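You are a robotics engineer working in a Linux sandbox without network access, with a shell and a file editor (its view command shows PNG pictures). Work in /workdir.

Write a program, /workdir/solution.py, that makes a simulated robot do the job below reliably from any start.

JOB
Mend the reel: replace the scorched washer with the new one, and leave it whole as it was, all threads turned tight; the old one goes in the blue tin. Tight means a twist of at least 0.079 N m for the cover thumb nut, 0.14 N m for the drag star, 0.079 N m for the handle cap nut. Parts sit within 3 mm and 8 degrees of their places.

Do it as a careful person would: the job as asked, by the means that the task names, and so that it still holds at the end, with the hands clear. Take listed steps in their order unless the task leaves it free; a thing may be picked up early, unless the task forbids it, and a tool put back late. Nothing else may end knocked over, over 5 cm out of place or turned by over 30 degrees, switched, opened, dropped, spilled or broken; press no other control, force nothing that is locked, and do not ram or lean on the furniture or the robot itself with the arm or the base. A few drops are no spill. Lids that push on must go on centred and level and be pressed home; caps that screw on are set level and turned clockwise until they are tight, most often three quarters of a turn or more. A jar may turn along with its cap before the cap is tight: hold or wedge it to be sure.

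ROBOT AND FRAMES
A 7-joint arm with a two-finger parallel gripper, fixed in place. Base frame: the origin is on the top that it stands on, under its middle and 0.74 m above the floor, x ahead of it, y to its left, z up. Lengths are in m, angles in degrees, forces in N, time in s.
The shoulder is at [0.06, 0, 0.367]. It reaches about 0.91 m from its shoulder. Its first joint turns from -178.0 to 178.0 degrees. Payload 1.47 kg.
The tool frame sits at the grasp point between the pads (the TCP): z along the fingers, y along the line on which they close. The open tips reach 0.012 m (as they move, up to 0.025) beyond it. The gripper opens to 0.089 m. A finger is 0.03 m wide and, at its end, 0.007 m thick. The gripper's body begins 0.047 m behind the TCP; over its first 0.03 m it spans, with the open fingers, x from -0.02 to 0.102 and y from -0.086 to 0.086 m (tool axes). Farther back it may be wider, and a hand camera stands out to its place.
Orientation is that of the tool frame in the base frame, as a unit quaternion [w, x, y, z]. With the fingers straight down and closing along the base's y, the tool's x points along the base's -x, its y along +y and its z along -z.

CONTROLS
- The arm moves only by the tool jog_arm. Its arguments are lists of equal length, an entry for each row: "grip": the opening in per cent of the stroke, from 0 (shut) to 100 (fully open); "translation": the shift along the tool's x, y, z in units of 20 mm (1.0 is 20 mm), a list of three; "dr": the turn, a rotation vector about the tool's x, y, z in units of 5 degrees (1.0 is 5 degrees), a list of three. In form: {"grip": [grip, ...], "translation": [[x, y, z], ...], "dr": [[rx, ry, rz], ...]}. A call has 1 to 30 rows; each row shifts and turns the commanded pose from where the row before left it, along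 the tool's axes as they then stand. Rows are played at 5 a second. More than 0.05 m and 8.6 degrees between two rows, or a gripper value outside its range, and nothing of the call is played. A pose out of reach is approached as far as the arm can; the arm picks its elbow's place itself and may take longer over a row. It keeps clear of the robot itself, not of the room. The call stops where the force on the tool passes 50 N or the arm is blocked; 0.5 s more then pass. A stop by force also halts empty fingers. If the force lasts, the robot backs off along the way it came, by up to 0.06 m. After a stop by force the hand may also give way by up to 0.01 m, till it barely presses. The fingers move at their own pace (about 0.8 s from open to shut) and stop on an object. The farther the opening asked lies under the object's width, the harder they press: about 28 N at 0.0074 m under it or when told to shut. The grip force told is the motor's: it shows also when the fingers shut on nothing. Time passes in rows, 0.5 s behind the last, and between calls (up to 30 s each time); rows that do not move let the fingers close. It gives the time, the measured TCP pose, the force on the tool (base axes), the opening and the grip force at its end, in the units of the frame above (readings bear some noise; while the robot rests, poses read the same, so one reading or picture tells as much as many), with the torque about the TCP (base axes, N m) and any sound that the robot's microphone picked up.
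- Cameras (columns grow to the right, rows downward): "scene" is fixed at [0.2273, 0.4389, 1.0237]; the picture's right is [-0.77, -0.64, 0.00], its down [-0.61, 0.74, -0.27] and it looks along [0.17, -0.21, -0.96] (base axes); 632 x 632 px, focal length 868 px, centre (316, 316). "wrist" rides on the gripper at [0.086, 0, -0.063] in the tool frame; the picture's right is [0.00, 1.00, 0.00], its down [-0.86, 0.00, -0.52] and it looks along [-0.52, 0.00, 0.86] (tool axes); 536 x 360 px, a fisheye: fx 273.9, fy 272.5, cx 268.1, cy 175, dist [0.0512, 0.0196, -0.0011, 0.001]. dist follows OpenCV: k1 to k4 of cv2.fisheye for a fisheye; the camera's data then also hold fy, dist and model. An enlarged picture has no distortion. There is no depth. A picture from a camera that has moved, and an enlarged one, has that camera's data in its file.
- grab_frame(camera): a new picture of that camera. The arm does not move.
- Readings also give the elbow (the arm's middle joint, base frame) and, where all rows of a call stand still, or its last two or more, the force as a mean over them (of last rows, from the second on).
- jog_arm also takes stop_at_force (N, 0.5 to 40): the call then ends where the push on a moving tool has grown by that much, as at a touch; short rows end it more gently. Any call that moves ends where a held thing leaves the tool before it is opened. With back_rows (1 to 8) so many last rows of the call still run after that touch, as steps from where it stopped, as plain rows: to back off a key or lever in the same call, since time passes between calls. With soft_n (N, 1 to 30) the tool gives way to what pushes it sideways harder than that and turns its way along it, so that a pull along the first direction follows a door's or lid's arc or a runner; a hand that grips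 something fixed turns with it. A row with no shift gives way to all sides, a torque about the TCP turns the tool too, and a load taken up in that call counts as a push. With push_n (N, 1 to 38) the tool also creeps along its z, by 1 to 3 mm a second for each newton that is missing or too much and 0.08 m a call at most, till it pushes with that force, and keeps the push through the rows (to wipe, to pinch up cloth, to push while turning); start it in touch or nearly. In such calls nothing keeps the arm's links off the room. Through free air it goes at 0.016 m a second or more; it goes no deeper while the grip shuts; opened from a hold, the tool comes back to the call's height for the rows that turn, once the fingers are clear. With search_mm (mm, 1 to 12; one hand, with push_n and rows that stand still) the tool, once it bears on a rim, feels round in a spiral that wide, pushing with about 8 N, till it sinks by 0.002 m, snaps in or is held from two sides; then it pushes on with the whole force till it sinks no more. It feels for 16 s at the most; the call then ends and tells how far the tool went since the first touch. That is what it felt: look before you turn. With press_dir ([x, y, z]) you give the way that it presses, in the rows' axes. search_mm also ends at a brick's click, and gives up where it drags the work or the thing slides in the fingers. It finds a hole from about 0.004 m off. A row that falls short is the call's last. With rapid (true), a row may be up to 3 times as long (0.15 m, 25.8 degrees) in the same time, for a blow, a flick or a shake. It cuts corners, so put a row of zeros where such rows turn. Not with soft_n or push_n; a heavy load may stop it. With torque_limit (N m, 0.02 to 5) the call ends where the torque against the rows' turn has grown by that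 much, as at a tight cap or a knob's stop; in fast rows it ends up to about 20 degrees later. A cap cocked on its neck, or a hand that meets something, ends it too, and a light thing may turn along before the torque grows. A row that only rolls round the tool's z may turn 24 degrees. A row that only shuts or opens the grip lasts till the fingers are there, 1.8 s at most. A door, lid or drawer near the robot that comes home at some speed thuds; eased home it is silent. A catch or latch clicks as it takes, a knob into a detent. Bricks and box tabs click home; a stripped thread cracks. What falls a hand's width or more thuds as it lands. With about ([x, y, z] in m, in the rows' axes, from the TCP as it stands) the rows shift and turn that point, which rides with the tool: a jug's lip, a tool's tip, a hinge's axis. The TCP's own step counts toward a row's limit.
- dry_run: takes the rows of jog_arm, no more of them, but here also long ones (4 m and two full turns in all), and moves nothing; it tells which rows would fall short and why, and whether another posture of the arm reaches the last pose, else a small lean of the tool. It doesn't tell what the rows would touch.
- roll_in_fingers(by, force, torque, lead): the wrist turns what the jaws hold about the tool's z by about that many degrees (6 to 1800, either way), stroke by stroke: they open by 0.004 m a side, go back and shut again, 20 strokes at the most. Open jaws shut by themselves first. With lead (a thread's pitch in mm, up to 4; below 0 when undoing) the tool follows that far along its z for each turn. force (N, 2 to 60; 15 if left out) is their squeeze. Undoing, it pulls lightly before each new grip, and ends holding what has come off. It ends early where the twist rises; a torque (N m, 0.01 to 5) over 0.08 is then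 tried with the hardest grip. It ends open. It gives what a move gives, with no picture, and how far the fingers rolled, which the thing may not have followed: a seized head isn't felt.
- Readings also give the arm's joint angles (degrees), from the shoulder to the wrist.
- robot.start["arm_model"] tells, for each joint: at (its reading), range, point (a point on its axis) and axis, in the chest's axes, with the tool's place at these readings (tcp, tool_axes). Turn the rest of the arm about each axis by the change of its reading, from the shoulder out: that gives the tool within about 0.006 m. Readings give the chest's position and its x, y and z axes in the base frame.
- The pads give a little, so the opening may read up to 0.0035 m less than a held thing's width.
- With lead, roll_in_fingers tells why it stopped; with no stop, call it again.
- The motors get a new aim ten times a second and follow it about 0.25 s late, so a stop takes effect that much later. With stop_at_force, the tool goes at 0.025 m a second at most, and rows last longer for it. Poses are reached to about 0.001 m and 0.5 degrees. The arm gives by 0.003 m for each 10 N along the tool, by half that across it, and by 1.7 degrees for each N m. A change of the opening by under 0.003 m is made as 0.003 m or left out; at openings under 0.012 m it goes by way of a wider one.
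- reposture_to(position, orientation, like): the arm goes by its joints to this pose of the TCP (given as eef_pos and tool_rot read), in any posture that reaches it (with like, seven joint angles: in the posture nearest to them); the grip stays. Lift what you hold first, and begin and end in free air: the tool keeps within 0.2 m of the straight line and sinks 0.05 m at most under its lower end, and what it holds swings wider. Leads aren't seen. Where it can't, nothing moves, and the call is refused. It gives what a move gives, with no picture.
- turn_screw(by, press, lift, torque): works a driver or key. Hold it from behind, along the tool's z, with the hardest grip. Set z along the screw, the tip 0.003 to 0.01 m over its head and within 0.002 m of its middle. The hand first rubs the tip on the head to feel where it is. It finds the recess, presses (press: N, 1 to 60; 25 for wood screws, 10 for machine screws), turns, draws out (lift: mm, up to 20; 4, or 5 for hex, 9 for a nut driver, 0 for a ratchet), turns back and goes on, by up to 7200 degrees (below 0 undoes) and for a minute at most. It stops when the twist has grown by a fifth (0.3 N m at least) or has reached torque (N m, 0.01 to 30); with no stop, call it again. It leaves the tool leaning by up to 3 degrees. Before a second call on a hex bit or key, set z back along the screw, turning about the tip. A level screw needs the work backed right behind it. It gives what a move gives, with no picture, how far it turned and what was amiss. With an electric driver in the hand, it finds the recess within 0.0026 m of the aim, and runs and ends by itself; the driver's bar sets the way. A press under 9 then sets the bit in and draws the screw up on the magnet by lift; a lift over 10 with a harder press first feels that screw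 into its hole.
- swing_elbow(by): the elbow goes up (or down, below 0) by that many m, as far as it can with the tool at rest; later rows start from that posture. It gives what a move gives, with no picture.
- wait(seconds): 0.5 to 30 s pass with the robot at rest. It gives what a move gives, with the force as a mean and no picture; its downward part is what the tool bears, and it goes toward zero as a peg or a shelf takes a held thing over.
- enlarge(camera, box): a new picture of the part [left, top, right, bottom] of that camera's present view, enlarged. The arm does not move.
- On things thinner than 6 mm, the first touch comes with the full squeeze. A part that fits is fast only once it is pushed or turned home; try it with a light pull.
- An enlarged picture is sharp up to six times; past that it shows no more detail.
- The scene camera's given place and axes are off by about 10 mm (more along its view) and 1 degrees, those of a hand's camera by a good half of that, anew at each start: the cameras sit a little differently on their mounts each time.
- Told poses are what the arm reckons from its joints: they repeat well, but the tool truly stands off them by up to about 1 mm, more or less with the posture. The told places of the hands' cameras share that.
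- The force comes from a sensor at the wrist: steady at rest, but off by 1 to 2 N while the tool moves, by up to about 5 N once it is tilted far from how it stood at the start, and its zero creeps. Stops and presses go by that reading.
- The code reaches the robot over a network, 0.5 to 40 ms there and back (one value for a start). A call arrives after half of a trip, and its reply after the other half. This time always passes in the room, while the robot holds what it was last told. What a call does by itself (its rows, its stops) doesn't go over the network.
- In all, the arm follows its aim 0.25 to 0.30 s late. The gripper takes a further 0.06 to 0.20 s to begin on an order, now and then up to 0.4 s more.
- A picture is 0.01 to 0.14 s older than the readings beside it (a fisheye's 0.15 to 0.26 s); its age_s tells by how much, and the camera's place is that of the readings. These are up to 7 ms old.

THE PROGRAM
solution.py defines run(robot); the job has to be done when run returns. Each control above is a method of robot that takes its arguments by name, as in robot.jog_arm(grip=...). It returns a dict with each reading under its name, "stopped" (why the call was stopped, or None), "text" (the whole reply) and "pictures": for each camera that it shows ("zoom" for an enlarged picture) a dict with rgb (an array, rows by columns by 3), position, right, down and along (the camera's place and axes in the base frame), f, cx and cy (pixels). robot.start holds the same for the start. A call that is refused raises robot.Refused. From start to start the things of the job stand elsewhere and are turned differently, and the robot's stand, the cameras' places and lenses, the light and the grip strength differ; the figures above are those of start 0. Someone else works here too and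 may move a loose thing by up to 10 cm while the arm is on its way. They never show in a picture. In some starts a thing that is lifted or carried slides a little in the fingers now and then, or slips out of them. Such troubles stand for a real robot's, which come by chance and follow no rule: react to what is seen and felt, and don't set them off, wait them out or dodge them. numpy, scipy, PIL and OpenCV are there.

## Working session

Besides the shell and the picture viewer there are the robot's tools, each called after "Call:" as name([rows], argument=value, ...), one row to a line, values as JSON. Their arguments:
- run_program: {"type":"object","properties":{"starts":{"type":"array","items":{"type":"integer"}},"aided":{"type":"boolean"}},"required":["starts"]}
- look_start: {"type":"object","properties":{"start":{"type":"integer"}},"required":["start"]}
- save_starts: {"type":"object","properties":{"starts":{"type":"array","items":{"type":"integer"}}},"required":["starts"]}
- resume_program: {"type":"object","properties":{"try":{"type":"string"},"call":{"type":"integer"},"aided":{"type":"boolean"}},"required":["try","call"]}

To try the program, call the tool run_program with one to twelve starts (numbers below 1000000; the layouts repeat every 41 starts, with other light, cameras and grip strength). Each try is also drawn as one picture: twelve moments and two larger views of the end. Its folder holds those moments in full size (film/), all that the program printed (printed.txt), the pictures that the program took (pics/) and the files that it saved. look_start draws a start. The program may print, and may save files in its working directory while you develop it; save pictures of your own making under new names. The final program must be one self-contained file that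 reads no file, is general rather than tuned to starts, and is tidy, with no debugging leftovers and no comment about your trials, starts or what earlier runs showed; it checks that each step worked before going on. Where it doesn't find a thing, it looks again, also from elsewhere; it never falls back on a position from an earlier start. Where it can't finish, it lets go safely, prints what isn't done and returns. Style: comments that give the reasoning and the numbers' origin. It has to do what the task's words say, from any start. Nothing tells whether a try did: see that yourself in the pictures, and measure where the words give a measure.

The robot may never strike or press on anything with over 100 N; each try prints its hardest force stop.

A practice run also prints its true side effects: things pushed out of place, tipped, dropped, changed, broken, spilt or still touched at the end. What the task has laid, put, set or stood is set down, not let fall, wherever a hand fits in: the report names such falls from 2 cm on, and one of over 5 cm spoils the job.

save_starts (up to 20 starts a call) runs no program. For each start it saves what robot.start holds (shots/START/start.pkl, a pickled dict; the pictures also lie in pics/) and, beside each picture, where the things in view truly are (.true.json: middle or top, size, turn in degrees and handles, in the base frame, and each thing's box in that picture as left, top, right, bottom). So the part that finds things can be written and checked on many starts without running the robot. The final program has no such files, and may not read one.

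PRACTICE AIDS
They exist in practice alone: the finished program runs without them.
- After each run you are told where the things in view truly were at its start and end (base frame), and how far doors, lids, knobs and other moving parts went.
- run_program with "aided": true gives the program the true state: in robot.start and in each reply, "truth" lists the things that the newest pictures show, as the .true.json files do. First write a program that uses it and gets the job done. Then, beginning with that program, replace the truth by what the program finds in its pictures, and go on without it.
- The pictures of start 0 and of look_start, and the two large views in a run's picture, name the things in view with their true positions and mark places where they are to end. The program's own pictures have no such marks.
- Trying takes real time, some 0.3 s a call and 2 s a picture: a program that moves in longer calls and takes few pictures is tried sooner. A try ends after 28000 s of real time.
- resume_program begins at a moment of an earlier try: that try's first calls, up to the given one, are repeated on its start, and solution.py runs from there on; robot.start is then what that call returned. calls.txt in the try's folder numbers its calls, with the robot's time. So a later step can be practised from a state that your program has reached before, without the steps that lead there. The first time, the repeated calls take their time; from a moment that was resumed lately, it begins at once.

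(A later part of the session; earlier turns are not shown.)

```bash
cd /workdir && cat dev/parts/60_hold*
```

```text
    # -- holding ---------------------------------------------------------------------------------

    def grip_point(self, part, pose, yaw):
        # The cap nut is held 4 mm towards the camera, so that the fingers miss the counterweight.
        pos = pose[:3] - about_z(yaw)[:, 0] * (0.004 if part is self.cap else 0)
        return pos + [0, 0, part.tips + tip_reach(part.span)]

    def between_fingers(self, thing, pose):
        """Looks from where the hand is. Returns how far the thing is from pose, in the hand's axes."""
        middle, radius = self.extent(thing.shape, pose)
        view = self.zoom(middle, radius + 0.008)
        hand, half = np.r_[self.arm.measured()[0], self.arm.yaw], 500 * self.arm.width
        fingers = Shape()
        for side in (-1, 1):
            fingers.block([(x, side * y) for x in (-15, 15) for y in (half, half + 12)], -1000 * tip_reach(self.arm.width), 40)
        others = fingers.at(hand).blocks
        _, found = search(view, thing.shape, pose, 0.006, 0.0003, range(-6, 7, 2) if thing.period else (0,), others)[0]
        free = (0, 1, 3) if thing.period else (0, 1)
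        found, fit = refine([view], thing.shape, found, free, 0.0006, others)
        tilted, fit2 = refine([view], thing.shape, np.r_[found, 0, 0], (*free, 2, 4), 0.0006, others)
        off = np.r_[about_z(-hand[3]) @ (found - pose)[:3], wrap(found[3] - pose[3]), tilted[4]]
        note(f"  between {_:.2f} {fit:.2f} {off * [1e3, 1e3, 1e3, 1, 1]} | {fit2:.2f} {about_z(-hand[3]) @ (tilted[:3] - pose[:3]) * 1e3}")
        return off if fit > 0.3 else np.full(5, np.inf)

    def grasp(self, part, pose, yaw):
        arm, pos = self.arm, self.grip_point(part, pose, yaw)
        # Of the handle, only the counterweight (22 mm) comes near the fingers.
        above = pos[2] - part.tips + 0.006 + (0.022 if part is self.handle else part.shape.points[:, 2].max())
        self.travel(np.r_[pos[:2], above], yaw, part.wide)
        part.astray = part not in self.mounted
        if part.astray and np.hypot(*self.between_fingers(part, pose)[:2]) > 0.003:
            raise Trouble(f"the {part.name} is no longer where it was")
        # The force reading wavers while the arm moves, so only a second stop counts.
        if all(self.feel_to(pos[2], 3, 0.003) and arm.pos[2] > pos[2] + 0.0015 for _ in range(2)):
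            raise Trouble(f"the fingers met something beside the {part.name}")
        self.must(arm.move(opening=0))
        show(self, "grasp")
        if abs(arm.width - part.span) > 0.0025:
            arm.move(opening=part.wide)
            raise Trouble(f"the fingers did not close on the {part.name}")
        # The jaws centre it sideways, and square it if it isn't round.
        self.held, part.pose, part.astray = part, None, False
        self.hold = relative(np.r_[arm.measured()[0], yaw], pose) * [1, 0, 1, 1]
        if part is not self.cover:
            self.hold[3] = 180 * round(self.hold[3] / 180) if part is self.handle else 180

    def release(self):
        part, self.held = self.held, None
        self.must(self.arm.move(opening=self.arm.width + 0.009 if part.astray else part.wide))
        self.must(self.arm.move(dz=0.02, step=0.005))

    def tcp_for(self, pose, yaw):
        """Where the TCP has to be for the held part's foot to be at pose."""
        pos = pose[:3] - about_z(yaw) @ self.hold[:3]
        return pose[:3] - self.arm.axes(pos, yaw) @ (self.hold[:3] * [1, -1, -1])

    def foot(self):
        return self.arm.measured()[0][2] + self.hold[2]

    def pick_up(self, part, usual):
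        """Takes a loose part, with the hand as near the usual yaw as the things round it allow."""
        self.locate(part)
        step = {self.star: 60, self.handle: 180}.get(part, 15)
        first = usual + (wrap(part.pose[3] - usual, step) if part.period else 0)
        yaws = [yaw for yaw in first + np.arange(-360, 361, step) if abs(yaw - self.facing) <= 150]
        hand = hand_skin(part.span, part.wide)
        for margin in (0.008, 0.004):
            terrain = self.terrain(margin, part)
            for yaw in sorted(yaws, key=lambda yaw: abs(yaw - usual)):
                pos = self.grip_point(part, part.pose, yaw)
                if terrain.lowest(pos[None], hand @ about_z(yaw).T)[0] < pos[2] and self.arm.reaches(pos, yaw):
                    self.grasp(part, part.pose, yaw)
                    return
        self.recover(part, cramped=True)
        raise Trouble(f"the {part.name} had to be moved to make room for the fingers")

    # -- laying down -----------------------------------------------------------------------------

    def free_place(self, part, hold, turn, opening, margin, kept=(), later=None):
        """Where the TCP has to be for a part to rest on the board, with room for it and for the hand.

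        turn is the hand's yaw and pitch; later is a pitch at which it must be able to come back.
        Returns None if there is no such place in easy reach."""
        rot = attitude(np.r_[0, 0, 0, turn])
        load = skin(part.bulk.at(hold).blocks) @ rot.T
        cloud = np.r_[hand_skin(part.span, opening) @ rot.T, load]
        middle, height = (load.min(0) + load.max(0))[:2] / 2, BOARD - cloud[:, 2].min()
        if later:
            hand = (hand_skin(part.span, opening) + [0, 0, tip_reach(part.span)]) @ attitude([0, 0, 0, turn[0], later]).T
            cloud = np.r_[cloud, hand + [*middle, cloud[:, 2].min() - hand[:, 2].min()]]
        outline = (load[ConvexHull(load[:, :2]).vertices, :2] - middle) @ about_z(self.board[3])[:2, :2]
        grid = np.array(list(product(np.arange(*BOARD_X, 0.006), np.arange(*BOARD_Y, 0.006))))
        grid = grid[on_board(grid[:, None] + outline, 0.011 + margin).all(1)]
        spots = grid @ about_z(self.board[3])[:2, :2].T + self.board[:2]
        spots = spots[(radius_of(spots) > NEAR + 0.005) & (radius_of(spots) < FAR - 0.03)]
        spots = spots[self.terrain(margin, more=[*self.blocked, *kept]).lowest(spots - middle, cloud) < height + 0.0002]
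        if not len(spots):
            return None
        # Best are near places, reached without crossing the reel, from which a shift by 0.1 m
        # doesn't take a part out of reach.
        way, reach = spots - within(self.reel, part.post)[:2], radius_of(spots)
        cost = np.linalg.norm(way, axis=1) - unit(way) @ (about_z(self.reel[3]) @ part.post[:3])[:2] \
            + np.abs(reach - np.clip(reach, NEAR + 0.02, FAR - 0.1))
        return np.r_[spots[np.argmin(cost)] - middle, height]

    def kept_free(self):
        """Blocks on the room that is kept free: round the cleats, round the new washer, and for the cover."""
        kept = Shape().block(disc(90), 0, 34).at(self.board).blocks
        kept += [] if self.new.pose is None else Shape().block(disc(36), -12, -2).at(self.new.pose).blocks
        if self.cover in self.mounted:
            place = self.free_place(self.cover, mm(0, 0, -50), [self.facing], self.cover.wide, 0.009, kept)
            kept += [] if place is None else Shape().block(disc(58), 0, 10).at(np.r_[place[:2], BOARD, 0]).blocks
        return kept

    def set_down(self, pose, yaw):
        """Lowers the held part till it bears, and lets go; False if it met something too early."""
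        pos = self.tcp_for(pose, yaw)
        self.travel(pos + [0, 0, 0.04], yaw)
        self.feel_to(pos[2] + 0.008, 3, 0.005)
        for _ in range(4):
            touched = self.feel_to(pos[2] - 0.004, 2)
            show(self, f"set {touched} {(self.foot() - pose[2]) * 1e3:.1f}")
            if self.foot() < pose[2] + 0.002:
                break
        # A part that has slid in the fingers hangs lower, but by less than the 12 mm that they hold.
        if self.foot() > pose[2] + 0.012:
            return False
        self.held.pose = pose
        self.release()
        return True

    def lay_down(self):
        """Lays the held part on the board, turned as it sits on the reel if the wrist can do that."""
        part = self.held
        usual = self.facing + np.clip(wrap(180 - self.hold[3]), -120, 120) if part.period == 360 else self.arm.yaw
        kept = self.kept_free()
        for yaw, kept in [(usual, kept)] * 2 + [(usual, []), (self.facing, []), (self.facing + 90, [])]:
            place = self.free_place(part, self.hold, [yaw], part.wide, 0.009, kept)
            if place is not None:
                pose = np.r_[within(np.r_[place, yaw], self.hold)[:2], BOARD, yaw + self.hold[3]]
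                note(f"place {part.name} {relative(self.board, pose)}")
                if self.set_down(pose, yaw):
                    return
                self.blocked += Shape().block(disc(40), 0, 40).at(pose).blocks
        raise Trouble(f"the {part.name} could not be laid down")

    # -- threads ---------------------------------------------------------------------------------

    def sweep(self, part):
        """The yaws between which the hand works a thread, and the angle from flat to flat.

        The camera stays off the leaflet's side; at the cap nut the fingers stay off the counterweight."""
        low, high = (-36, 36) if part is self.cap else (-60, 120)
        return self.facing + low, self.facing + high, 60 if part is self.star else 36

    def arc(self, axis, end, opening, lead=0.0, pace=23.0):
        """Goals that turn the hand about an upright axis, rising by lead for each turn to the left."""
        start, z = self.arm.yaw, self.arm.pos[2]
        yaws = np.linspace(start, end, max(1, int(np.ceil(abs(end - start) / pace))) + 1)[1:]
        return [(np.r_[self.tcp_for(axis, yaw)[:2], z + lead * (yaw - start) / 360], yaw, opening) for yaw in yaws]

    def regrip(self, axis, yaw):
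        part, back = self.held, self.arc(axis, yaw, self.held.wide)
        stopped = self.arm.follow([(self.arm.pos, self.arm.yaw, part.wide), *back, (back[-1][0], yaw, 0)])
        self.must(stopped)

    def comes_free(self, slack):
        """Pulls lightly, a mm at a time: the reel would tilt at about 4 N."""
        arm, start = self.arm, self.arm.pos.copy()
        for rise in (0.001, 0.002, 0.003, 0.004, 0.005):
            self.must(arm.follow([(start + [0, 0, rise], arm.yaw, arm.opening)] * 3))
            note(f"  pull {rise} {slack - arm.force[2]:.1f}")
            if slack - arm.force[2] > 2.0:
                self.must(arm.move(start))
                return False
        return True

    def unscrew(self, part, pose):
        """Turns the part left, stroke by stroke, till it is off its thread and hangs in the fingers."""
        arm = self.arm
        start, end, _ = self.sweep(part)
        for _ in range(int(12 * 360 / (end - start))):
            if self.held:
                self.regrip(pose, start + shift)
            else:
                shift = wrap(pose[3] - start, part.period) if part.period else 0
                self.settle()
                slack = arm.force
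                self.grasp(part, pose, start + shift)
                if part.rise > THREAD - 1.5 * PITCH and self.comes_free(slack[2]):
                    return
            # Once it is loose it turns freely; if it binds, more than 0.1 N m would take the reel along.
            loose = part.rise > 3 * PITCH
            binds = self.feel(self.arc(pose, end + shift, 0, PITCH, 23 if part.rise > 0.0004 else 12),
                              torque_limit=0.1 if loose else 0.6)
            part.rise += PITCH * (arm.yaw - start - shift) / 360
            show(self, f"undo {part.rise * 1e3:.1f} {binds}")
            if not binds and part.rise > THREAD - 0.6 * PITCH and self.comes_free(slack[2]):
                return
            # A tight thread turns the reel along at first, and the hand then drags it sideways.
            if binds or np.hypot(*(arm.force - slack)[:2]) > 4.5 and part.rise < THREAD - PITCH:
                self.release()
                pose = self.seen_on_reel(part)
        raise Trouble(f"the {part.name} does not come off")

    def screw_on(self, part, seat):
        """Starts the thread, runs the part down and turns it tight."""
        arm = self.arm
        end, start, flat = self.sweep(part)
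        slack = arm.force[2]
        self.feel_down(seat, seat[2] + THREAD + 0.0015)
        for _ in range(3):
            self.must(arm.move(dz=-0.001))
            turned = 0
            while turned < 140:
                if arm.yaw < start - 1:
                    self.regrip(seat, start)
                self.feel(self.arc(seat, end, 0, PITCH, 12), torque_limit=part.tight)
                turned += start - end
            show(self, "started")
            if not self.comes_free(slack):
                break
            self.must(arm.follow(self.arc(seat, start, 0)))
            self.feel_down(seat, seat[2] + THREAD + 0.0015)
        else:
            raise Trouble(f"the thread of the {part.name} does not take")
        self.mounted.append(part)
        seated = False
        while turned < 9 * 360:
            self.regrip(seat, arm.yaw + flat * np.floor((start - arm.yaw + 1) / flat))
            before = arm.yaw
            # A stop comes a quarter of a second late, so the last turn before the seat is slow.
            goals = self.arc(seat, end, 0, PITCH, 3 if seated else 23 if turned < 4.9 * 360 else 6)[:30]
            # If the fingers slip before that twist, a quarter less is still over what is asked.
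            stopped = self.feel(goals, torque_limit=part.tight * (1 if turned < 7 * 360 else 0.75))
            turned += before - arm.yaw
            show(self, f"do {turned / 360:.2f} {stopped}")
            # It is tight once the twist is met again at once, from a fresh grip.
            if seated and stopped and before - arm.yaw < 15:
                return
            seated = stopped
        raise Trouble(f"the {part.name} does not get tight")

    # -- taking apart ----------------------------------------------------------------------------

    def seen_on_reel(self, part):
        pose = self.on_reel(part)
        if pose is None:
            raise Trouble(f"the {part.name} is not on its post")
        return pose

    def lift_off(self):
        """Draws the held part off its post; if it jams, it is left there."""
        part = self.held
        clear = max(part.post[2] + 0.007 - self.hold[2], self.arm.pos[2])
        jammed = all(self.feel_to(clear, 4, 0.003) for _ in range(4))
        show(self, f"lifted {jammed}")
        if part in self.mounted:
            self.mounted.remove(part)
        if jammed:
            self.mounted.append(part)
            self.must(self.arm.move(dz=-0.002))
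            self.release()
            raise Trouble(f"the {part.name} jams on its post")

    def take_off(self, part):
        pose = self.seen_on_reel(part)
        if part.tight:
            self.unscrew(part, pose)
        else:
            self.grasp(part, pose, self.facing + (wrap(pose[3] + 180 - self.facing) if part.period else 0))
        self.lift_off()

    def remove(self, part):
        if part in self.mounted:
            self.take_off(part)
            self.lay_down()
        self.locate(part)

    def in_tin(self):
        """True if the old washer lies inside the tin, whose floor is 96 by 76 mm."""
        self.locate(self.tin)
        pose, fit, _ = self.pinpoint(WASHER, self.tin.pose + [0, 0, TIN_FLOOR, 0], reach=0.032)
        if fit > 0.4 and (np.abs(relative(self.tin.pose, pose)[:2]) < [0.034, 0.024]).all():
            self.old.pose = pose
            return True
        return False

    def place_in_tin(self):
        """Where on the tin's floor to lay the washer, and the hand's yaw for it.

        The middle is best. But the robot's base plate may be in the hand's way, and a tin that
        juts out over the board's edge must be loaded on the side that is borne."""
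        straight = self.facing + wrap(self.tin.pose[3] - self.facing, 180)
        # The open fingers need 33 mm to either side, the washer 18 mm.
        options = [(straight, x, 0) for x in (0, -10, 10, -20, 20)]
        options += [(straight + turn, x, y) for turn in (90, -90) for x in (0, -10, 10) for y in (0, -12, 12)
                    if abs(straight + turn - self.facing) < 135]
        for margin, self.arm.near in ((0.01, NEAR), (0.01, NEAR + 0.06), (-1, NEAR), (-1, NEAR + 0.06)):
            for yaw, x, y in options:
                floor = within(self.tin.pose, mm(x, y, 1000 * TIN_FLOOR))
                if on_board(relative(self.board, floor), margin) and self.arm.reaches(self.tcp_for(floor, yaw), yaw):
                    return floor, yaw
        raise Trouble("the tin is out of reach")

    def discard(self, part):
        if part not in self.mounted and self.in_tin():
            return
        self.locate(self.tin)
        if part in self.mounted:
            self.take_off(part)
        else:
            self.pick_up(part, self.facing)
        for _ in range(3):
            floor, yaw = self.place_in_tin()
            note(f"tin place {relative(self.tin.pose, floor)} {yaw - self.facing:.0f} {self.arm.near}")
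            self.travel(self.tcp_for(floor, yaw) + [0, 0, 0.045], yaw)
            if np.hypot(*self.between_fingers(self.tin, self.tin.pose)[:2]) < 0.004 and self.set_down(floor, yaw):
                break
            self.locate(self.tin)
        self.arm.near = NEAR
        if self.held or not self.in_tin():
            raise Trouble(f"the {part.name} did not get into the tin")

    # -- putting together ------------------------------------------------------------------------

    def seat_of(self, part):
        """Where a part's foot has to go, from the reel as a whole and a close look at its post's tip."""
        if not self.see_reel():
            raise Trouble("the reel is not as it should be")
        post, seat = within(self.reel, part.post), within(self.reel, part.seat)
        tip, fit, _ = self.pinpoint(TIP, post, reach=0.002)
        return seat + (tip - post) * (0.7 if fit > 0.4 and np.linalg.norm(tip - post) < 0.0015 else 0)

    def held_offset(self):
        """How far the held part is seen to be from where the arm's readings put it, in the hand's axes.

        Those are off by up to 1 mm, differently at each yaw, and a nut finds its stud only from 0.7 mm."""
        off = self.between_fingers(self.held, within(np.r_[self.arm.measured()[0], self.arm.yaw], self.hold))
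        if (np.abs(off) > [0.0028, 0.0028, 1, 3, 6]).any():
            raise Trouble(f"the {self.held.name} has slid in the fingers")
        return off[:4]

    def aim_at(self, seat, yaw, off):
        """The TCP's place and the yaw that put the held part, seen with that offset, on seat."""
        yaw -= off[3] if self.held.period == 360 else 0
        return self.tcp_for(seat, yaw) - about_z(yaw) @ off[:3], yaw

    def feel_down(self, seat, depth):
        """Lowers the held part on its post till it bears below depth.

        Where it catches, it is first aimed anew by a look at it, then nudged about."""
        arm, part = self.arm, self.held
        nudges = [(0.001 * np.cos(a), 0.001 * np.sin(a), 0) for a in np.radians([0, 180, 90, 270, 45, 225, 135, 315])]
        if part.period == 360:
            # A degree moves the cover's holes by 0.8 mm; the handle's square needs more.
            nudges[2:2] = [(0, 0, turn * (1 if part is self.cover else 2.5)) for turn in (1, -1, 2, -2)]
        left = None
        for attempt in range(30):
            before = self.foot()
            self.feel_to(part.seat[2] - self.hold[2] - 0.003, 2.5 if part.tight else 4 if attempt else 3,
                         0.0005 if before < depth + 0.008 else 0.001)
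            show(self, "down")
            if self.foot() < depth:
                return
            if before - self.foot() > 0.003 or not attempt:
                left = None      # it may have been a false stop: first go on straight
                continue
            if left is None:
                aim, yaw = self.aim_at(seat, seat[3] - self.hold[3] if part.period == 360 else arm.yaw, self.held_offset())
                yaw, left = arm.yaw + wrap(yaw - arm.yaw), [(0, 0, 0), *nudges]
            if not left:
                break
            x, y, turn = left.pop(0)
            self.must(arm.move(dz=0.0015))
            self.must(arm.move(np.r_[aim[:2] + [x, y], arm.pos[2]], yaw + turn))
        raise Trouble(f"the {part.name} catches on its post")

    def seated(self, part):
        """Within half the 3 mm and 8 degrees allowed; the star's height is seen less surely."""
        pose = self.on_reel(part)
        return pose is not None and part.rise < (0.0025 if part is self.star else 0.0015) \
            and (part.period != 360 or abs(wrap(pose[3] - self.reel[3])) < 4)

    def install(self, part):
        if part in self.mounted:
            if not part.tight and self.seated(part):
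                return
            self.remove(part)
        seat = self.seat_of(part)
        yaw = self.sweep(part)[1] if part.tight else self.facing
        self.pick_up(part, yaw)
        if part.period == 360:
            yaw += wrap(seat[3] - self.hold[3] - yaw)
            if abs(yaw - self.facing) > 45:
                raise Trouble(f"the {part.name} has to be laid down the right way round first")
        off = self.held_offset()
        self.must(self.arm.move(dz=0.012, step=0.004))
        self.travel(*self.aim_at(np.r_[seat[:2], part.post[2] + 0.003], yaw, off))
        show(self, "over")
        if part.tight:
            self.screw_on(part, seat)
        else:
            # The cover's lip may catch 2 mm early; let go there, it centres itself.
            self.feel_down(seat, seat[2] + (0.0028 if part is self.cover else 0.0015))
            self.mounted.append(part)
        part.rise = 0.0
        self.release()
        if not self.seated(part):
            raise Trouble(f"the {part.name} is not down on its seat")
```

```bash
cd /workdir && cat dev/parts/65_fallen* dev/parts/68_whole* dev/parts/70_run*
```

```text
    # -- parts that have fallen --------------------------------------------------------------------

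    def outward(self, spot):
        """The camera's turns for looking at a spot, first those from which the reel hides it least."""
        x, y, _, _ = relative(self.reel, np.r_[spot[:3], 0])
        away = np.degrees(np.arctan2(-y, -x)) if np.hypot(x, y) > 0.01 else 0
        return sorted(range(-150, 151, 50), key=lambda turn: abs(wrap(turn - away)))

    def examine(self, part, spot):
        """How a part lies near that spot on the ground, from three close looks; None if it isn't there."""
        body, middle = part.body, spot + [0, 0, 0.01]
        reach, cell = 0.013 + 0.15 * body.radius, max(0.0004, body.radius / 60)
        views = [self.look(middle, body.radius + reach, max(0.13, 3 * body.radius), slant, turn)
                 for turn, slant in zip(self.outward(spot), (None, 28, 28))]
        others = [corners for corners in self.obstacles(part) if np.linalg.norm(corners.mean(0) - spot) < 0.15]
        lies = body.lies + np.r_[spot, 0, 0, 0]
        scores, places = zip(*(search_lies(view, body.shape, lies, middle, reach, cell) for view in views))
        best, lie = 0, None
        for index in body.likeliest(sum(scores)):
            shift = meeting(np.array([view.eye for view in views]), np.array(places)[:, index]) - middle
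            pose = lies[index] + np.r_[shift, 0, 0, 0]
            for width in (0.002, 0.001):
                pose, _ = refine(views, body.shape, pose, range(6), width, others)
            # The arm's small errors differ from look to look, so each is judged by itself.
            fit = np.mean([refine([view], body.shape, pose, (0, 1), 0.0018, others)[1] for view in views])
            # Of the lies that fit, the one that explains the most edges is the true one.
            put = body.shape.at(pose)
            worth = (fit - 0.3) * sum(put.seen(view, others).sum() for view in views)
            # It can't be where something else is, nor under the ground.
            clash = max((np.mean(depth_in(corners, put.points) > 0.001) for corners in others), default=0)
            note(f"    lie {sum(scores)[index] / 3:.2f} {fit:.2f} {worth:.0f} tilt {tilt_of(pose):.0f} z {put.points[:, 2].min() * 1e3:.0f} clash {clash:.2f}")
            if fit > 0.42 and worth > best and clash < 0.25 and put.points[:, 2].min() > self.ground(pose[:4]) - 0.02:
                best, lie = worth, pose
        if lie is not None and not body.period:
            x, y, _ = attitude(lie)[:, 2]
            lie[3:] = np.degrees(np.arctan2(x, -y)), 0, tilt_of(lie)
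        return lie

    def comb(self, part):
        """Searches the reel's top, the board and the table, square by square from where a part was lost."""
        body, last = part.body, relative(self.board, part.pose[:4])[:2]
        squares = sorted(product(range(-4, 5), range(-3, 3)), key=lambda square: np.linalg.norm(0.09 * np.array(square) - last))
        top = 0.106 if self.cover in self.mounted else 0.084
        self.searches += 1
        for x, y in squares[:26]:
            middle = within(self.board, mm(90 * x, 90 * y, 0))[:3]
            if radius_of(middle) > FAR + 0.06:
                continue
            corners = np.array(list(product((x - 0.6, x + 0.6), (y - 0.6, y + 0.6)))) * 0.09
            heights = set(np.where(on_board(corners, 0), BOARD, 0)) if x or y else {top}
            radius = 0.065 + 0.8 * body.radius
            view = self.look(middle + [0, 0, max(heights)], radius, 2.6 * radius, turn=self.outward(middle)[self.searches % 3])
            fingers = [corners @ about_z(self.arm.yaw).T + self.arm.pos for corners in hand_blocks(*[self.arm.width] * 2)[:4]]
            view.ignore([corners for corners in self.obstacles(part) if corners[:, 2].max() > max(heights) + 0.003] + fingers)
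            guesses = []
            for z in heights:
                lies = body.lies + np.r_[middle[:2], z, 0, 0, 0]
                scores, places = search_lies(view, body.shape, lies, middle + [0, 0, z + 0.01], 0.055, max(0.0007, body.radius / 40))
                guesses += [(score, place - [0, 0, 0.01]) for score, place in zip(scores, places)]
            tried = []
            for score, spot in sorted(guesses, key=lambda guess: -guess[0]):
                if score > 0.2 and len(tried) < 2 and all(np.linalg.norm(spot[:2] - other) > body.radius for other in tried):
                    tried.append(spot[:2])
                    note(f"  comb {part.name} {x},{y} {score:.2f} {relative(self.board, np.r_[spot, 0])[:3] * 1e3}")
                    pose = self.examine(part, spot)
                    if pose is not None:
                        return pose
        raise Trouble(f"the {part.name} was not found")

    @staticmethod
    def best_release(body, corners, span, slant, pad):
        """The hand's pitch for letting go of a part that would be upright at the pitch slant.

        corners are the part's, from its grip; pad is where that lies in the hand. Returns a cost too.
        A finger's corner may reach the board first, and the part then falls the rest."""
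        pitch = np.arange(PITCHES[0], PITCHES[1] + 1, 2)
        tilt = np.abs(wrap(pitch - slant, 360 / body.ends))

        def under(points, angle):
            return (np.outer(np.cos(np.radians(angle)), points[:, 2]) - np.outer(np.sin(np.radians(angle)), points[:, 0])).min(1)

        hand = np.concatenate(hand_blocks(span, span + 0.008))
        fall = np.maximum(0, under(pad[None], pitch) + under(corners, pitch - slant) - under(hand, pitch))
        rests = np.abs(tilt[:, None] - np.abs(body.rests)).min(1) < 8
        cost = np.where(tilt <= body.rights, 25 * tilt / body.rights, np.where(rests, 100 + 1.5 * tilt, np.inf)) \
            + np.where(fall < 0.011, 2500 * fall, np.inf) + 0.05 * np.abs(pitch)
        return cost.min(), pitch[np.argmin(cost)]

    @staticmethod
    def grips_on(body, pose):
        """Ways to close the jaws on a part: the point between them, the width there, the hand's axes,
        and for a proper grip the hand's yaw and pitch in the part's axes.

        If there is no room for a proper grip, any lump of the part will do to bring it into the open."""
        rot = attitude(pose)
        for grip in body.grips:
            for turn in product(grip.yaws, range(-180, 180, 5)):
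                yield pose[:3] + rot @ grip.middle / 1000, grip.span / 1000, rot @ attitude([0, 0, 0, *turn]), turn
        for corners, turn in product(body.shape.at(pose).blocks, product(range(0, 360, 10), range(-45, 31, 15))):
            axes = attitude([0, 0, 0, *turn])
            span = round(np.ptp(corners @ axes[:, 1]), 3)
            if span < 0.04:
                yield (corners.min(0) + corners.max(0)) / 2, span, axes, None

    def ways_to_take(self, part, pose):
        """Hand poses for taking a part as it lies, best first, with the width and the pitch for letting go.

        The hand pitches about the line between its pads, and that turns the part upright."""
        body, ways = part.body, []
        terrains = [(self.terrain(margin, part), cost) for margin, cost in ((0.007, 0), (0.003, 12), (0.001, 35))]
        for middle, span, axes, turn in self.grips_on(body, pose):
            if axes[2, 2] < 0.45:
                continue
            yaw, pitch, roll = Rotation.from_matrix(axes).as_euler("ZYX", degrees=True)
            aside = wrap(yaw - self.facing)
            if not PITCHES[0] < pitch < PITCHES[1] or abs(roll) > 46 or abs(aside) > 150:
                continue
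            # The part may be up to 11 mm aside on the pads, and 1 to 8 mm up from their tips.
            pads = np.array(list(product((-11, -8, -4, 0, 4, 8, 11), [0], (1, 2.5, 5, 8)))) / 1000
            bites = np.minimum(0.015 - np.abs(pads[:, 0]), pads[:, 2])
            pads[:, 2] -= tip_reach(span)
            spots, cloud = middle - pads @ axes.T, hand_skin(span, span + 0.008) @ axes.T
            costs = np.min([np.where(terrain.lowest(spots, cloud) < spots[:, 2] - 0.0006, cost, np.inf)
                            for terrain, cost in terrains], axis=0)
            costs += 5000 * np.maximum(0, 0.005 - bites) + 0.3 * abs(roll) + 0.1 * abs(pitch) + 0.02 * abs(aside)
            costs += 100 * sum(np.trace(axes.T @ other) > 2.7 for other in self.in_vain)
            for spot, pad, cost in zip(spots, pads, costs):
                if cost < np.inf:
                    more, release = 400 + 2000 * span, pitch
                    if turn:
                        corners = (body.corners - (middle - pose[:3]) @ attitude(pose)) @ about_z(turn[0])
                        more, release = self.best_release(body, corners, span, turn[1], pad)
                    ways.append((cost + more, np.r_[spot, self.facing + aside, pitch, roll], span, release))
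        # Each attitude is offered once, and only if the hand misses the rest of the part.
        own, offered = body.shape.at(pose).blocks, set()
        for cost, hand, span, release in sorted(ways, key=lambda way: way[0]):
            if cost < np.inf and tuple(hand[3:]) not in offered and len(offered) < 100:
                cloud = hand_skin(span, span + 0.008) @ attitude(hand).T + hand[:3]
                cloud = cloud[np.linalg.norm(cloud - pose[:3], axis=1) < 2 * body.radius]
                if all((depth_in(corners, cloud) < 0.0012).all() for corners in own):
                    offered.add(tuple(hand[3:]))
                    note(f"  way {cost:.0f} {np.r_[hand[3] - self.facing, hand[4:]]} span {span} release {release:.0f}")
                    yield hand, span, release

    def fetch(self, part, pose):
        """Takes a part as it lies and lifts it; returns the pitch at which to let it go."""
        arm = self.arm
        for hand, span, release in self.ways_to_take(part, pose):
            if arm.reaches(hand[:3], hand[3], hand[4:]):
                break
        else:
            raise Trouble(f"the {part.name} lies where the hand can't get at it")
        self.in_vain.append(attitude(hand))
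        # The hand comes down in the plane of its pads.
        closing = attitude(hand)[:, 1]
        up = unit(np.array([0, 0, 1]) - closing[2] * closing)
        start = hand[:3] + up * (0.012 + 1.2 * min(part.body.radius, 0.025))
        self.travel(np.r_[start[:2], max(start[2] + 0.04, self.clear_height([start], [hand[3]], span + 0.008))], hand[3], span + 0.008)
        self.tilt_to(hand[4:])
        for goal, step in ((start, 0.005), (hand[:3], 0.002)):
            if all(self.feel([(goal, arm.yaw, arm.opening)], step=step, stop_at_force=3)
                   and arm.pos[2] > goal[2] + 0.002 for _ in range(2)):
                raise Trouble(f"the fingers met something beside the {part.name}")
        self.must(arm.move(opening=0))
        show(self, "fetch")
        if not max(0.004, span - 0.01) < arm.width < span + 0.003:
            arm.move(opening=span + 0.008)
            raise Trouble(f"the fingers did not close on the {part.name}")
        turn = Rotation.from_matrix(attitude(hand).T @ attitude(pose)).as_euler("ZYX", degrees=True)
        self.held, self.hold, part.pose = part, np.r_[(pose[:3] - arm.pos) @ attitude(hand), turn], None
        if all(self.feel([(start, arm.yaw, 0)], step=0.003, stop_at_force=4) for _ in range(4)):
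            raise Trouble(f"the {part.name} is stuck")
        self.tilt_to((0, 0))
        self.in_vain.clear()
        return release

    def stand_up(self, pitch):
        """Sets the held part down in the open, with the hand at that pitch. Returns the spot."""
        arm, part, kept = self.arm, self.held, self.kept_free()
        yaws = sorted(self.facing + np.arange(-150, 151, 30), key=lambda yaw: abs(yaw - arm.yaw))
        # A part that isn't upright yet must be taken again, from the side to which its top leans.
        x, _, z = attitude([0, 0, 0, 0, pitch]) @ attitude(self.hold)[:, 2]
        later = None if abs(wrap(np.degrees(np.arccos(z)), 360 / part.body.ends)) <= part.body.rights + 1 else 44 if x > 0 else -56
        for later, (margin, kept), yaw in product((later, None), ((0.025, kept), (0.025, []), (0.01, [])), yaws):
            place = self.free_place(part, self.hold, [yaw, pitch], arm.width + 0.009, margin, kept, later)
            if place is not None and all(arm.reaches(place, yaw, (tilt, 0)) for tilt in {pitch, later or pitch}):
                break
        else:
            raise Trouble(f"there is no room to stand the {part.name} up")
        note(f"  stand {margin} {yaw - self.facing:.0f} {pitch} {later} {relative(self.board, np.r_[place, 0])[:3] * 1e3}")
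        self.travel(np.r_[place[:2], max(place[2] + 0.04, self.clear_height([place], [yaw], 0))], yaw)
        self.tilt_to((pitch, 0))
        self.feel_to(place[2] + 0.006, 3, 0.005)
        for _ in range(3):
            if not self.feel_to(place[2] - 0.003, 2) or arm.pos[2] < place[2] + 0.002:
                break
        show(self, f"stood {(arm.pos[2] - place[2]) * 1e3:.1f}")
        spot = place + attitude([0, 0, 0, yaw, pitch]) @ (self.hold[:3] + attitude(self.hold) @ part.body.middle)
        part.pose = np.r_[spot[:2], BOARD, 0]
        self.release()
        self.free_hand()
        # Tilting leaves the arm in an odd posture.
        self.hover(self.reel[:2])

    def recover(self, part, cramped=False):
        """Finds a part that has fallen or was moved, and leaves it upright on the board."""
        part.astray = True
        if np.linalg.norm(part.pose[:2] - self.reel[:2]) < 0.1 and part.pose[2] > part.seat[2]:
            last, part.pose = part.pose, None
            self.mounted.append(part)
            if self.on_reel(part) is not None:
                part.astray = False
                raise Trouble(f"the {part.name} fell back on its post")
            self.mounted.remove(part)
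            part.pose = last
        for _ in range(6):
            self.free_hand()
            self.must(self.arm.move(opening=Arm.STROKE))
            pose = self.examine(part, part.pose[:3]) if part.pose[2] == BOARD else None
            pose = self.comb(part) if pose is None else pose
            middle = pose[:3] + attitude(pose) @ part.body.middle
            part.pose, tilt = np.r_[middle[:2], BOARD, 0], abs(wrap(tilt_of(pose), 360 / part.body.ends))
            found(self, part, pose)
            if tilt < 5 and abs(middle[2] - part.body.middle[2] - BOARD) < 0.0025 and not cramped:
                upright = np.r_[(pose[:3] if part.period else middle)[:2], BOARD, pose[3]]
                part.pose, part.astray = self.seek(part, upright, 0.01, (BOARD,)) if part is self.cover else upright, False
                return
            self.leaflet = max(self.leaflet, relative(self.board, part.pose)[1] + 0.02)
            self.stand_up(self.fetch(part, pose))
            cramped = False
        raise Trouble(f"the {part.name} could not be set upright")
    # -- the whole -------------------------------------------------------------------------------

    def let_down(self):
        """Lowers the held part where it is till it bears, and lets go."""
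        self.held.astray = True
        for _ in range(3):
            self.feel_to(0, 2.5, 0.005)
        self.held.pose = np.r_[self.arm.pos, 0]
        self.release()

    def free_hand(self):
        """Leaves a held part on its thread, or else lays it on the board, and rises clear."""
        arm = self.arm
        arm.near = NEAR
        if self.held in self.mounted:
            self.release()
        elif self.held and self.held.astray:
            self.let_down()
        elif self.held:
            if np.linalg.norm(arm.pos[:2] - self.reel[:2]) < 0.05:
                self.lift_off()
            self.lay_down()
        # If the arm is folded too tightly to rise, the hand leans further out.
        for arm.near in (NEAR, NEAR + 0.04, NEAR + 0.08):
            if not arm.move(np.r_[arm.pos[:2], max(arm.pos[2], 0.25)], step=0.015):
                break
        arm.near = NEAR
        if any(arm.tilt):
            self.tilt_to((0, 0))

    def persist(self, step, *parts):
        """Each step starts from whatever state it finds, so after a trouble it is simply done again."""
        for attempt in range(10):
            try:
                if attempt:
                    self.free_hand()
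                step(*parts)
                return
            except (Trouble, self.robot.Refused) as trouble:
                print(f"{trouble}")
                troubled(self, trouble)
        raise Trouble("too many tries")

    def steps(self):
        return [("find the reel", self.find_reel), ("find the new washer and the tin", self.survey_board),
                *((f"take off the {part.name}", self.remove, part) for part in self.stack[::-1]),
                ("put the scorched washer in the tin", self.discard, self.old),
                *((f"put on the {part.name}", self.install, part) for part in (self.new, *self.stack)),
                ("make sure that the scorched washer is in the tin", self.discard, self.old)]
def run(robot):
    job = Job(robot)
    steps = job.steps()
    while steps:
        try:
            job.persist(*steps[0][1:])
        except Trouble:
            break
        steps.pop(0)
    try:
        job.persist(job.free_hand)
    except Trouble:
        job.arm.move(opening=job.held.wide if job.held else None)
    print("Not done: " + "; ".join(step[0] for step in steps) if steps else "The reel is mended.")
```

```bash
cd /workdir && cat tmp/mk.py tmp/sub.py dev/debug.py dev/r1.py dev/r3.py dev/r5.py dev/off.py tmp/falls.py tmp/lg.sh
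```

```text
import sys,glob,base64,py_compile
def source():
    out=''
    for f in sorted(glob.glob('/workdir/dev/parts/*.py')):
        t=open(f).read().rstrip('\n')+'\n'
        out+=('\n' if t.startswith('    ') else '\n\n' if out else '')+t
    return out
if __name__=='__main__':
    src=source()+'\n\n'+open('/workdir/dev/debug.py').read()
    if len(sys.argv)>2: src+='STATE=%r\n'%base64.b64encode(open(sys.argv[2],'rb').read())
    src+=open(sys.argv[1]).read()
    open('/workdir/solution.py','w').write(src); py_compile.compile('/workdir/solution.py',doraise=True)
P='/workdir/dev/parts/'
import glob
def F(n): return glob.glob(P+n+'*')[0]
def sub(n,a,b):
    f=F(n); t=open(f).read(); assert t.count(a)==1,(f,a,t.count(a)); open(f,'w').write(t.replace(a,b))
def between(n,a,z,b):
    """replace from a up to (not including) z"""
    f=F(n); t=open(f).read(); assert t.count(a)==1,(f,a,t.count(a)); i=t.index(a); j=t.index(z,i+1) if z else len(t); open(f,'w').write(t[:i]+b+t[j:])
np.set_printoptions(precision=3, suppress=True, linewidth=200)
import pickle, base64, traceback
def note(text):
    with open('log.txt','a') as f: f.write(text+'\n')
def guarded(f):
    def run(robot):
        try: f(robot)
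        except Exception as e: note(traceback.format_exc()); print('FAILED',repr(e)[:200])
    return run
_calls=[0]
def show(job,tag=''):
    a=job.arm; r=a.now; p,R=a.measured(); T=about_z(-job.reel[3]); d=T@(p-job.reel[:3])*1e3; F=T@a.force; e=T@(p-a.pos)*1e3
    skip=('t','eef_pos','tool_rot','ft_force','wrist_torque','width','finger_force','joint angles','elbow','chest position','chest axes',"joints allow a turn about the tool's z of",'mean force')
    extra=[l for l in r['text'].split('\n') if l.split(':')[0] not in skip and 'asked' not in l]
    foot=f" foot={job.foot()*1e3:.1f}" if job.held else f" tip={(p[2]-tip_reach(a.width))*1e3:.1f}"
    note(f"  {tag} c={_calls[0]} t={r['t']:.0f} p=({d[0]:.1f},{d[1]:.1f}){foot} e=({e[0]:.1f},{e[1]:.1f},{e[2]:.1f}) yaw={wrap(yaw_of(R)-job.facing):.1f} w={a.width*1e3:.1f} F=({F[0]:.1f},{F[1]:.1f},{F[2]:.1f}) Tz={a.twist} "+' | '.join(extra)[:90])
_oc=Arm.call
def _call(self,name,**k):
    _calls[0]+=1; r=_oc(self,name,**k)
    if 'thud' in r['text'] or 'crack' in r['text']: note(f"!! sound c={_calls[0]} "+[l for l in r['text'].split('\n') if 'thud' in l or 'crack' in l][0])
    return r
Arm.call=_call
_or=Arm.reaches
def _reaches(self,*a,**k):
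    _calls[0]+=1; return _or(self,*a,**k)
Arm.reaches=_reaches
def dropped(job,part):
    show(job,f"!! DROP {part.name} at {relative(job.board,part.pose)}"); save(job,f'drop{_calls[0]}')
def troubled(job,t):
    if job.reel is not None: show(job,f"!! TROUBLE {t}")
    else: note(f"!! TROUBLE {t}")
    save(job,f'c{_calls[0]}')
def save(job,tag):
    d=dict(job.__dict__); d.pop('robot'); a=d.pop('arm'); d['_arm']={k:v for k,v in a.__dict__.items() if k not in('robot','now')}; d['_calls']=_calls[0]
    d.pop('lens'); parts=job.things
    class P(pickle.Pickler):
        def persistent_id(s,o):
            if isinstance(o,Thing): return ('part',parts.index(o))
    d['_parts']=[{k:v for k,v in p.__dict__.items() if k in('pose','rise','astray')} for p in parts]
    for k in [k for k in d if k.startswith('view')]: d.pop(k)
    with open(f'state_{tag}.pkl','wb') as f: P(f).dump(d)
    note(f'[saved {tag} at call {_calls[0]}]')
def restore(robot,blob):
    import io
    job=Job.__new__(Job); job.robot=robot; job.arm=Arm(robot)
    st=dict(robot.start); pic=robot.grab_frame(camera='wrist')['pictures']['wrist']; st['pictures']={'wrist':pic}
    class Fake: start=st
    f=Job(Fake); parts=f.things; job.__dict__.update({k:v for k,v in f.__dict__.items() if k not in('robot','arm')})
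    class U(pickle.Unpickler):
        def persistent_load(s,i): return parts[i[1]]
    d=U(io.BytesIO(base64.b64decode(blob))).load()
    job.arm.__dict__.update(d.pop('_arm')); _calls[0]=d.pop('_calls')+1
    for p,v in zip(parts,d.pop('_parts')): p.__dict__.update(v)
    d.setdefault('in_vain',[]); job.__dict__.update(d); return job
def do_steps(job,first=0,last=99):
    for i,(name,*step) in list(enumerate(job.steps()))[first:last]:
        job._step=i; note(f"== {i} {name}"); job.persist(*step); job._step=i+1; save(job,f's{i+1}')
    job.free_hand(); note('DONE')
def found(job,part,pose):
    m=pose[:3]+attitude(pose)@part.body.middle
    note(f"FOUND {part.name} c={_calls[0]} {relative(job.board,np.r_[m,0])[:3]*1e3} tilt {tilt_of(pose):.0f} base {m}")
    if not any(job.arm.tilt): save(job,f'f{_calls[0]}')
@guarded
def run(robot):
    do_steps(Job(robot))
@guarded
def run(robot):
    job=restore(robot,STATE); job.free_hand(); do_steps(job,job._step)
# harness: lets each part go on its way from the reel; the job's own recovery has to get it upright
@guarded
def run(robot):
    job=Job(robot); arm=job.arm; job.persist(job.find_reel); job.persist(job.survey_board)
    rng=np.random.default_rng(int(abs(job.mount[0])*1e7))
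    plain=Job.set_down
    def spill(job,pose,yaw):
        Job.set_down=plain; part=job.held; pos=job.tcp_for(pose,yaw)
        z=job.clear_height(np.linspace(arm.pos,pos,60),np.full(60,arm.yaw),0)
        if arm.pos[2]<z-0.001: arm.move(np.r_[arm.pos[:2],z])
        start=arm.pos.copy(); end=np.r_[pos[:2],arm.pos[2]]; n=int(np.ceil(np.linalg.norm(end-start)/0.03))
        k=min(int(rng.choice([1,2,2,3,3,4])),n); m=min(n,k+2)
        arm.follow([(start+(end-start)*(i+1)/n,arm.yaw,0 if i+1<k else part.span+0.012) for i in range(m)])
        note(f"FALL {part.name} k={k}/{n}")
        job.must("left the tool")
    for i,part in enumerate(job.stack[::-1]):
        job._step=i+2; note(f"== {part.name}")
        if part is not job.cover or rng.random()<.5: Job.set_down=spill
        job.persist(job.remove,part); Job.set_down=plain; save(job,f's{i+3}')
    job.free_hand(); note('DONE')
# offline job from a saved state
exec(open('/workdir/dev/lib.py').read())
import pickle, io
show=dropped=troubled=found=lambda *a:None
class FakeRobot:
    start=pickle.load(open('/workdir/shots/8/start.pkl','rb'))
    def dry_run(s,**k): return {}
def job_from(f=None,rec=None):
    job=Job(FakeRobot()); parts=job.things
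    if f:
        class U(pickle.Unpickler):
            def persistent_load(s,i): return parts[i[1]]
        d=U(open(f,'rb')).load(); a=d.pop('_arm'); a.pop('pitch',None); job.arm.__dict__.update(a); d.pop('_calls')
        for p,v in zip(parts,d.pop('_parts')): p.__dict__.update(v)
        job.__dict__.update(d)
    else:
        job.reel,job.board,job.mount=(np.array(rec[k]) for k in('reel','board','mount'))
        job.mounted=[job.things[i] for i in rec['mounted']]
        for t,p in zip(job.things,rec['poses']): t.pose=None if p is None else np.array(p)
    return job
import sys,re,glob
for d in sorted(glob.glob(f'/workdir/runs/{sys.argv[1]}_start*'),key=lambda s:int(s.split('start')[1])):
    out=[]; cur=None
    for l in open(d+'/log.txt'):
        l=l.strip()
        if l.startswith('=='): cur=None
        if l.startswith('!! DROP'):
            m=re.match(r'!! DROP (.*) at .* c=(\d+)',l)
            if cur is None: cur=[f"{m.group(1).split()[-1] if 'cap' not in m.group(1) else 'cap'}@{m.group(2)}:"]; out.append(cur)
            else: cur.append('DROP')
        elif cur is None and (l.startswith('!! TROUBLE') or l.startswith('FOUND')): cur=['other:']; out.append(cur)
        if cur is None: continue
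        if l.startswith('FOUND'):
            m=re.search(r'\[(.*?)\] tilt (\d+)',l); x,y,z=map(float,m.group(1).split()); cur.append(f"({x:.0f},{y:.0f},{z:.0f})t{m.group(2)}")
        elif l.startswith('!! TROUBLE') and 'slipped' not in l:
            cur.append('!'+next((k for k in('reach','not close','not found','upright','get at','met something','fell back','stuck','no room') if k in l),l[11:50]))
        elif l.startswith('comb'): cur.append('c')
    print(d.split('/')[-1])
    for c in out:
        s=' '.join(c); s=re.sub(r'(?:\bc )+',lambda m:f"c{len(m.group(0))//2} ",s+' '); print('   ',s[:int(sys.argv[2]) if len(sys.argv)>2 else 170])
#!/bin/bash
# lg.sh RUN FROMPATTERN N
awk -v p="$2" '$0~p{f=1} f{print}' runs/$1/log.txt | grep -v "    lie\|saved\|undo\|  pull\|pinpoint\|^reel \|on reel\|calib\|^seek\|^guess\|^mount\|grasp c\|lifted\|sound" | sed 's/ t=[0-9]* / /; s/ Tz=[-0-9.]* *//; s/ base \[.*//; s/  */ /g' | cut -c1-${4:-130} | head -${3:-30}
```

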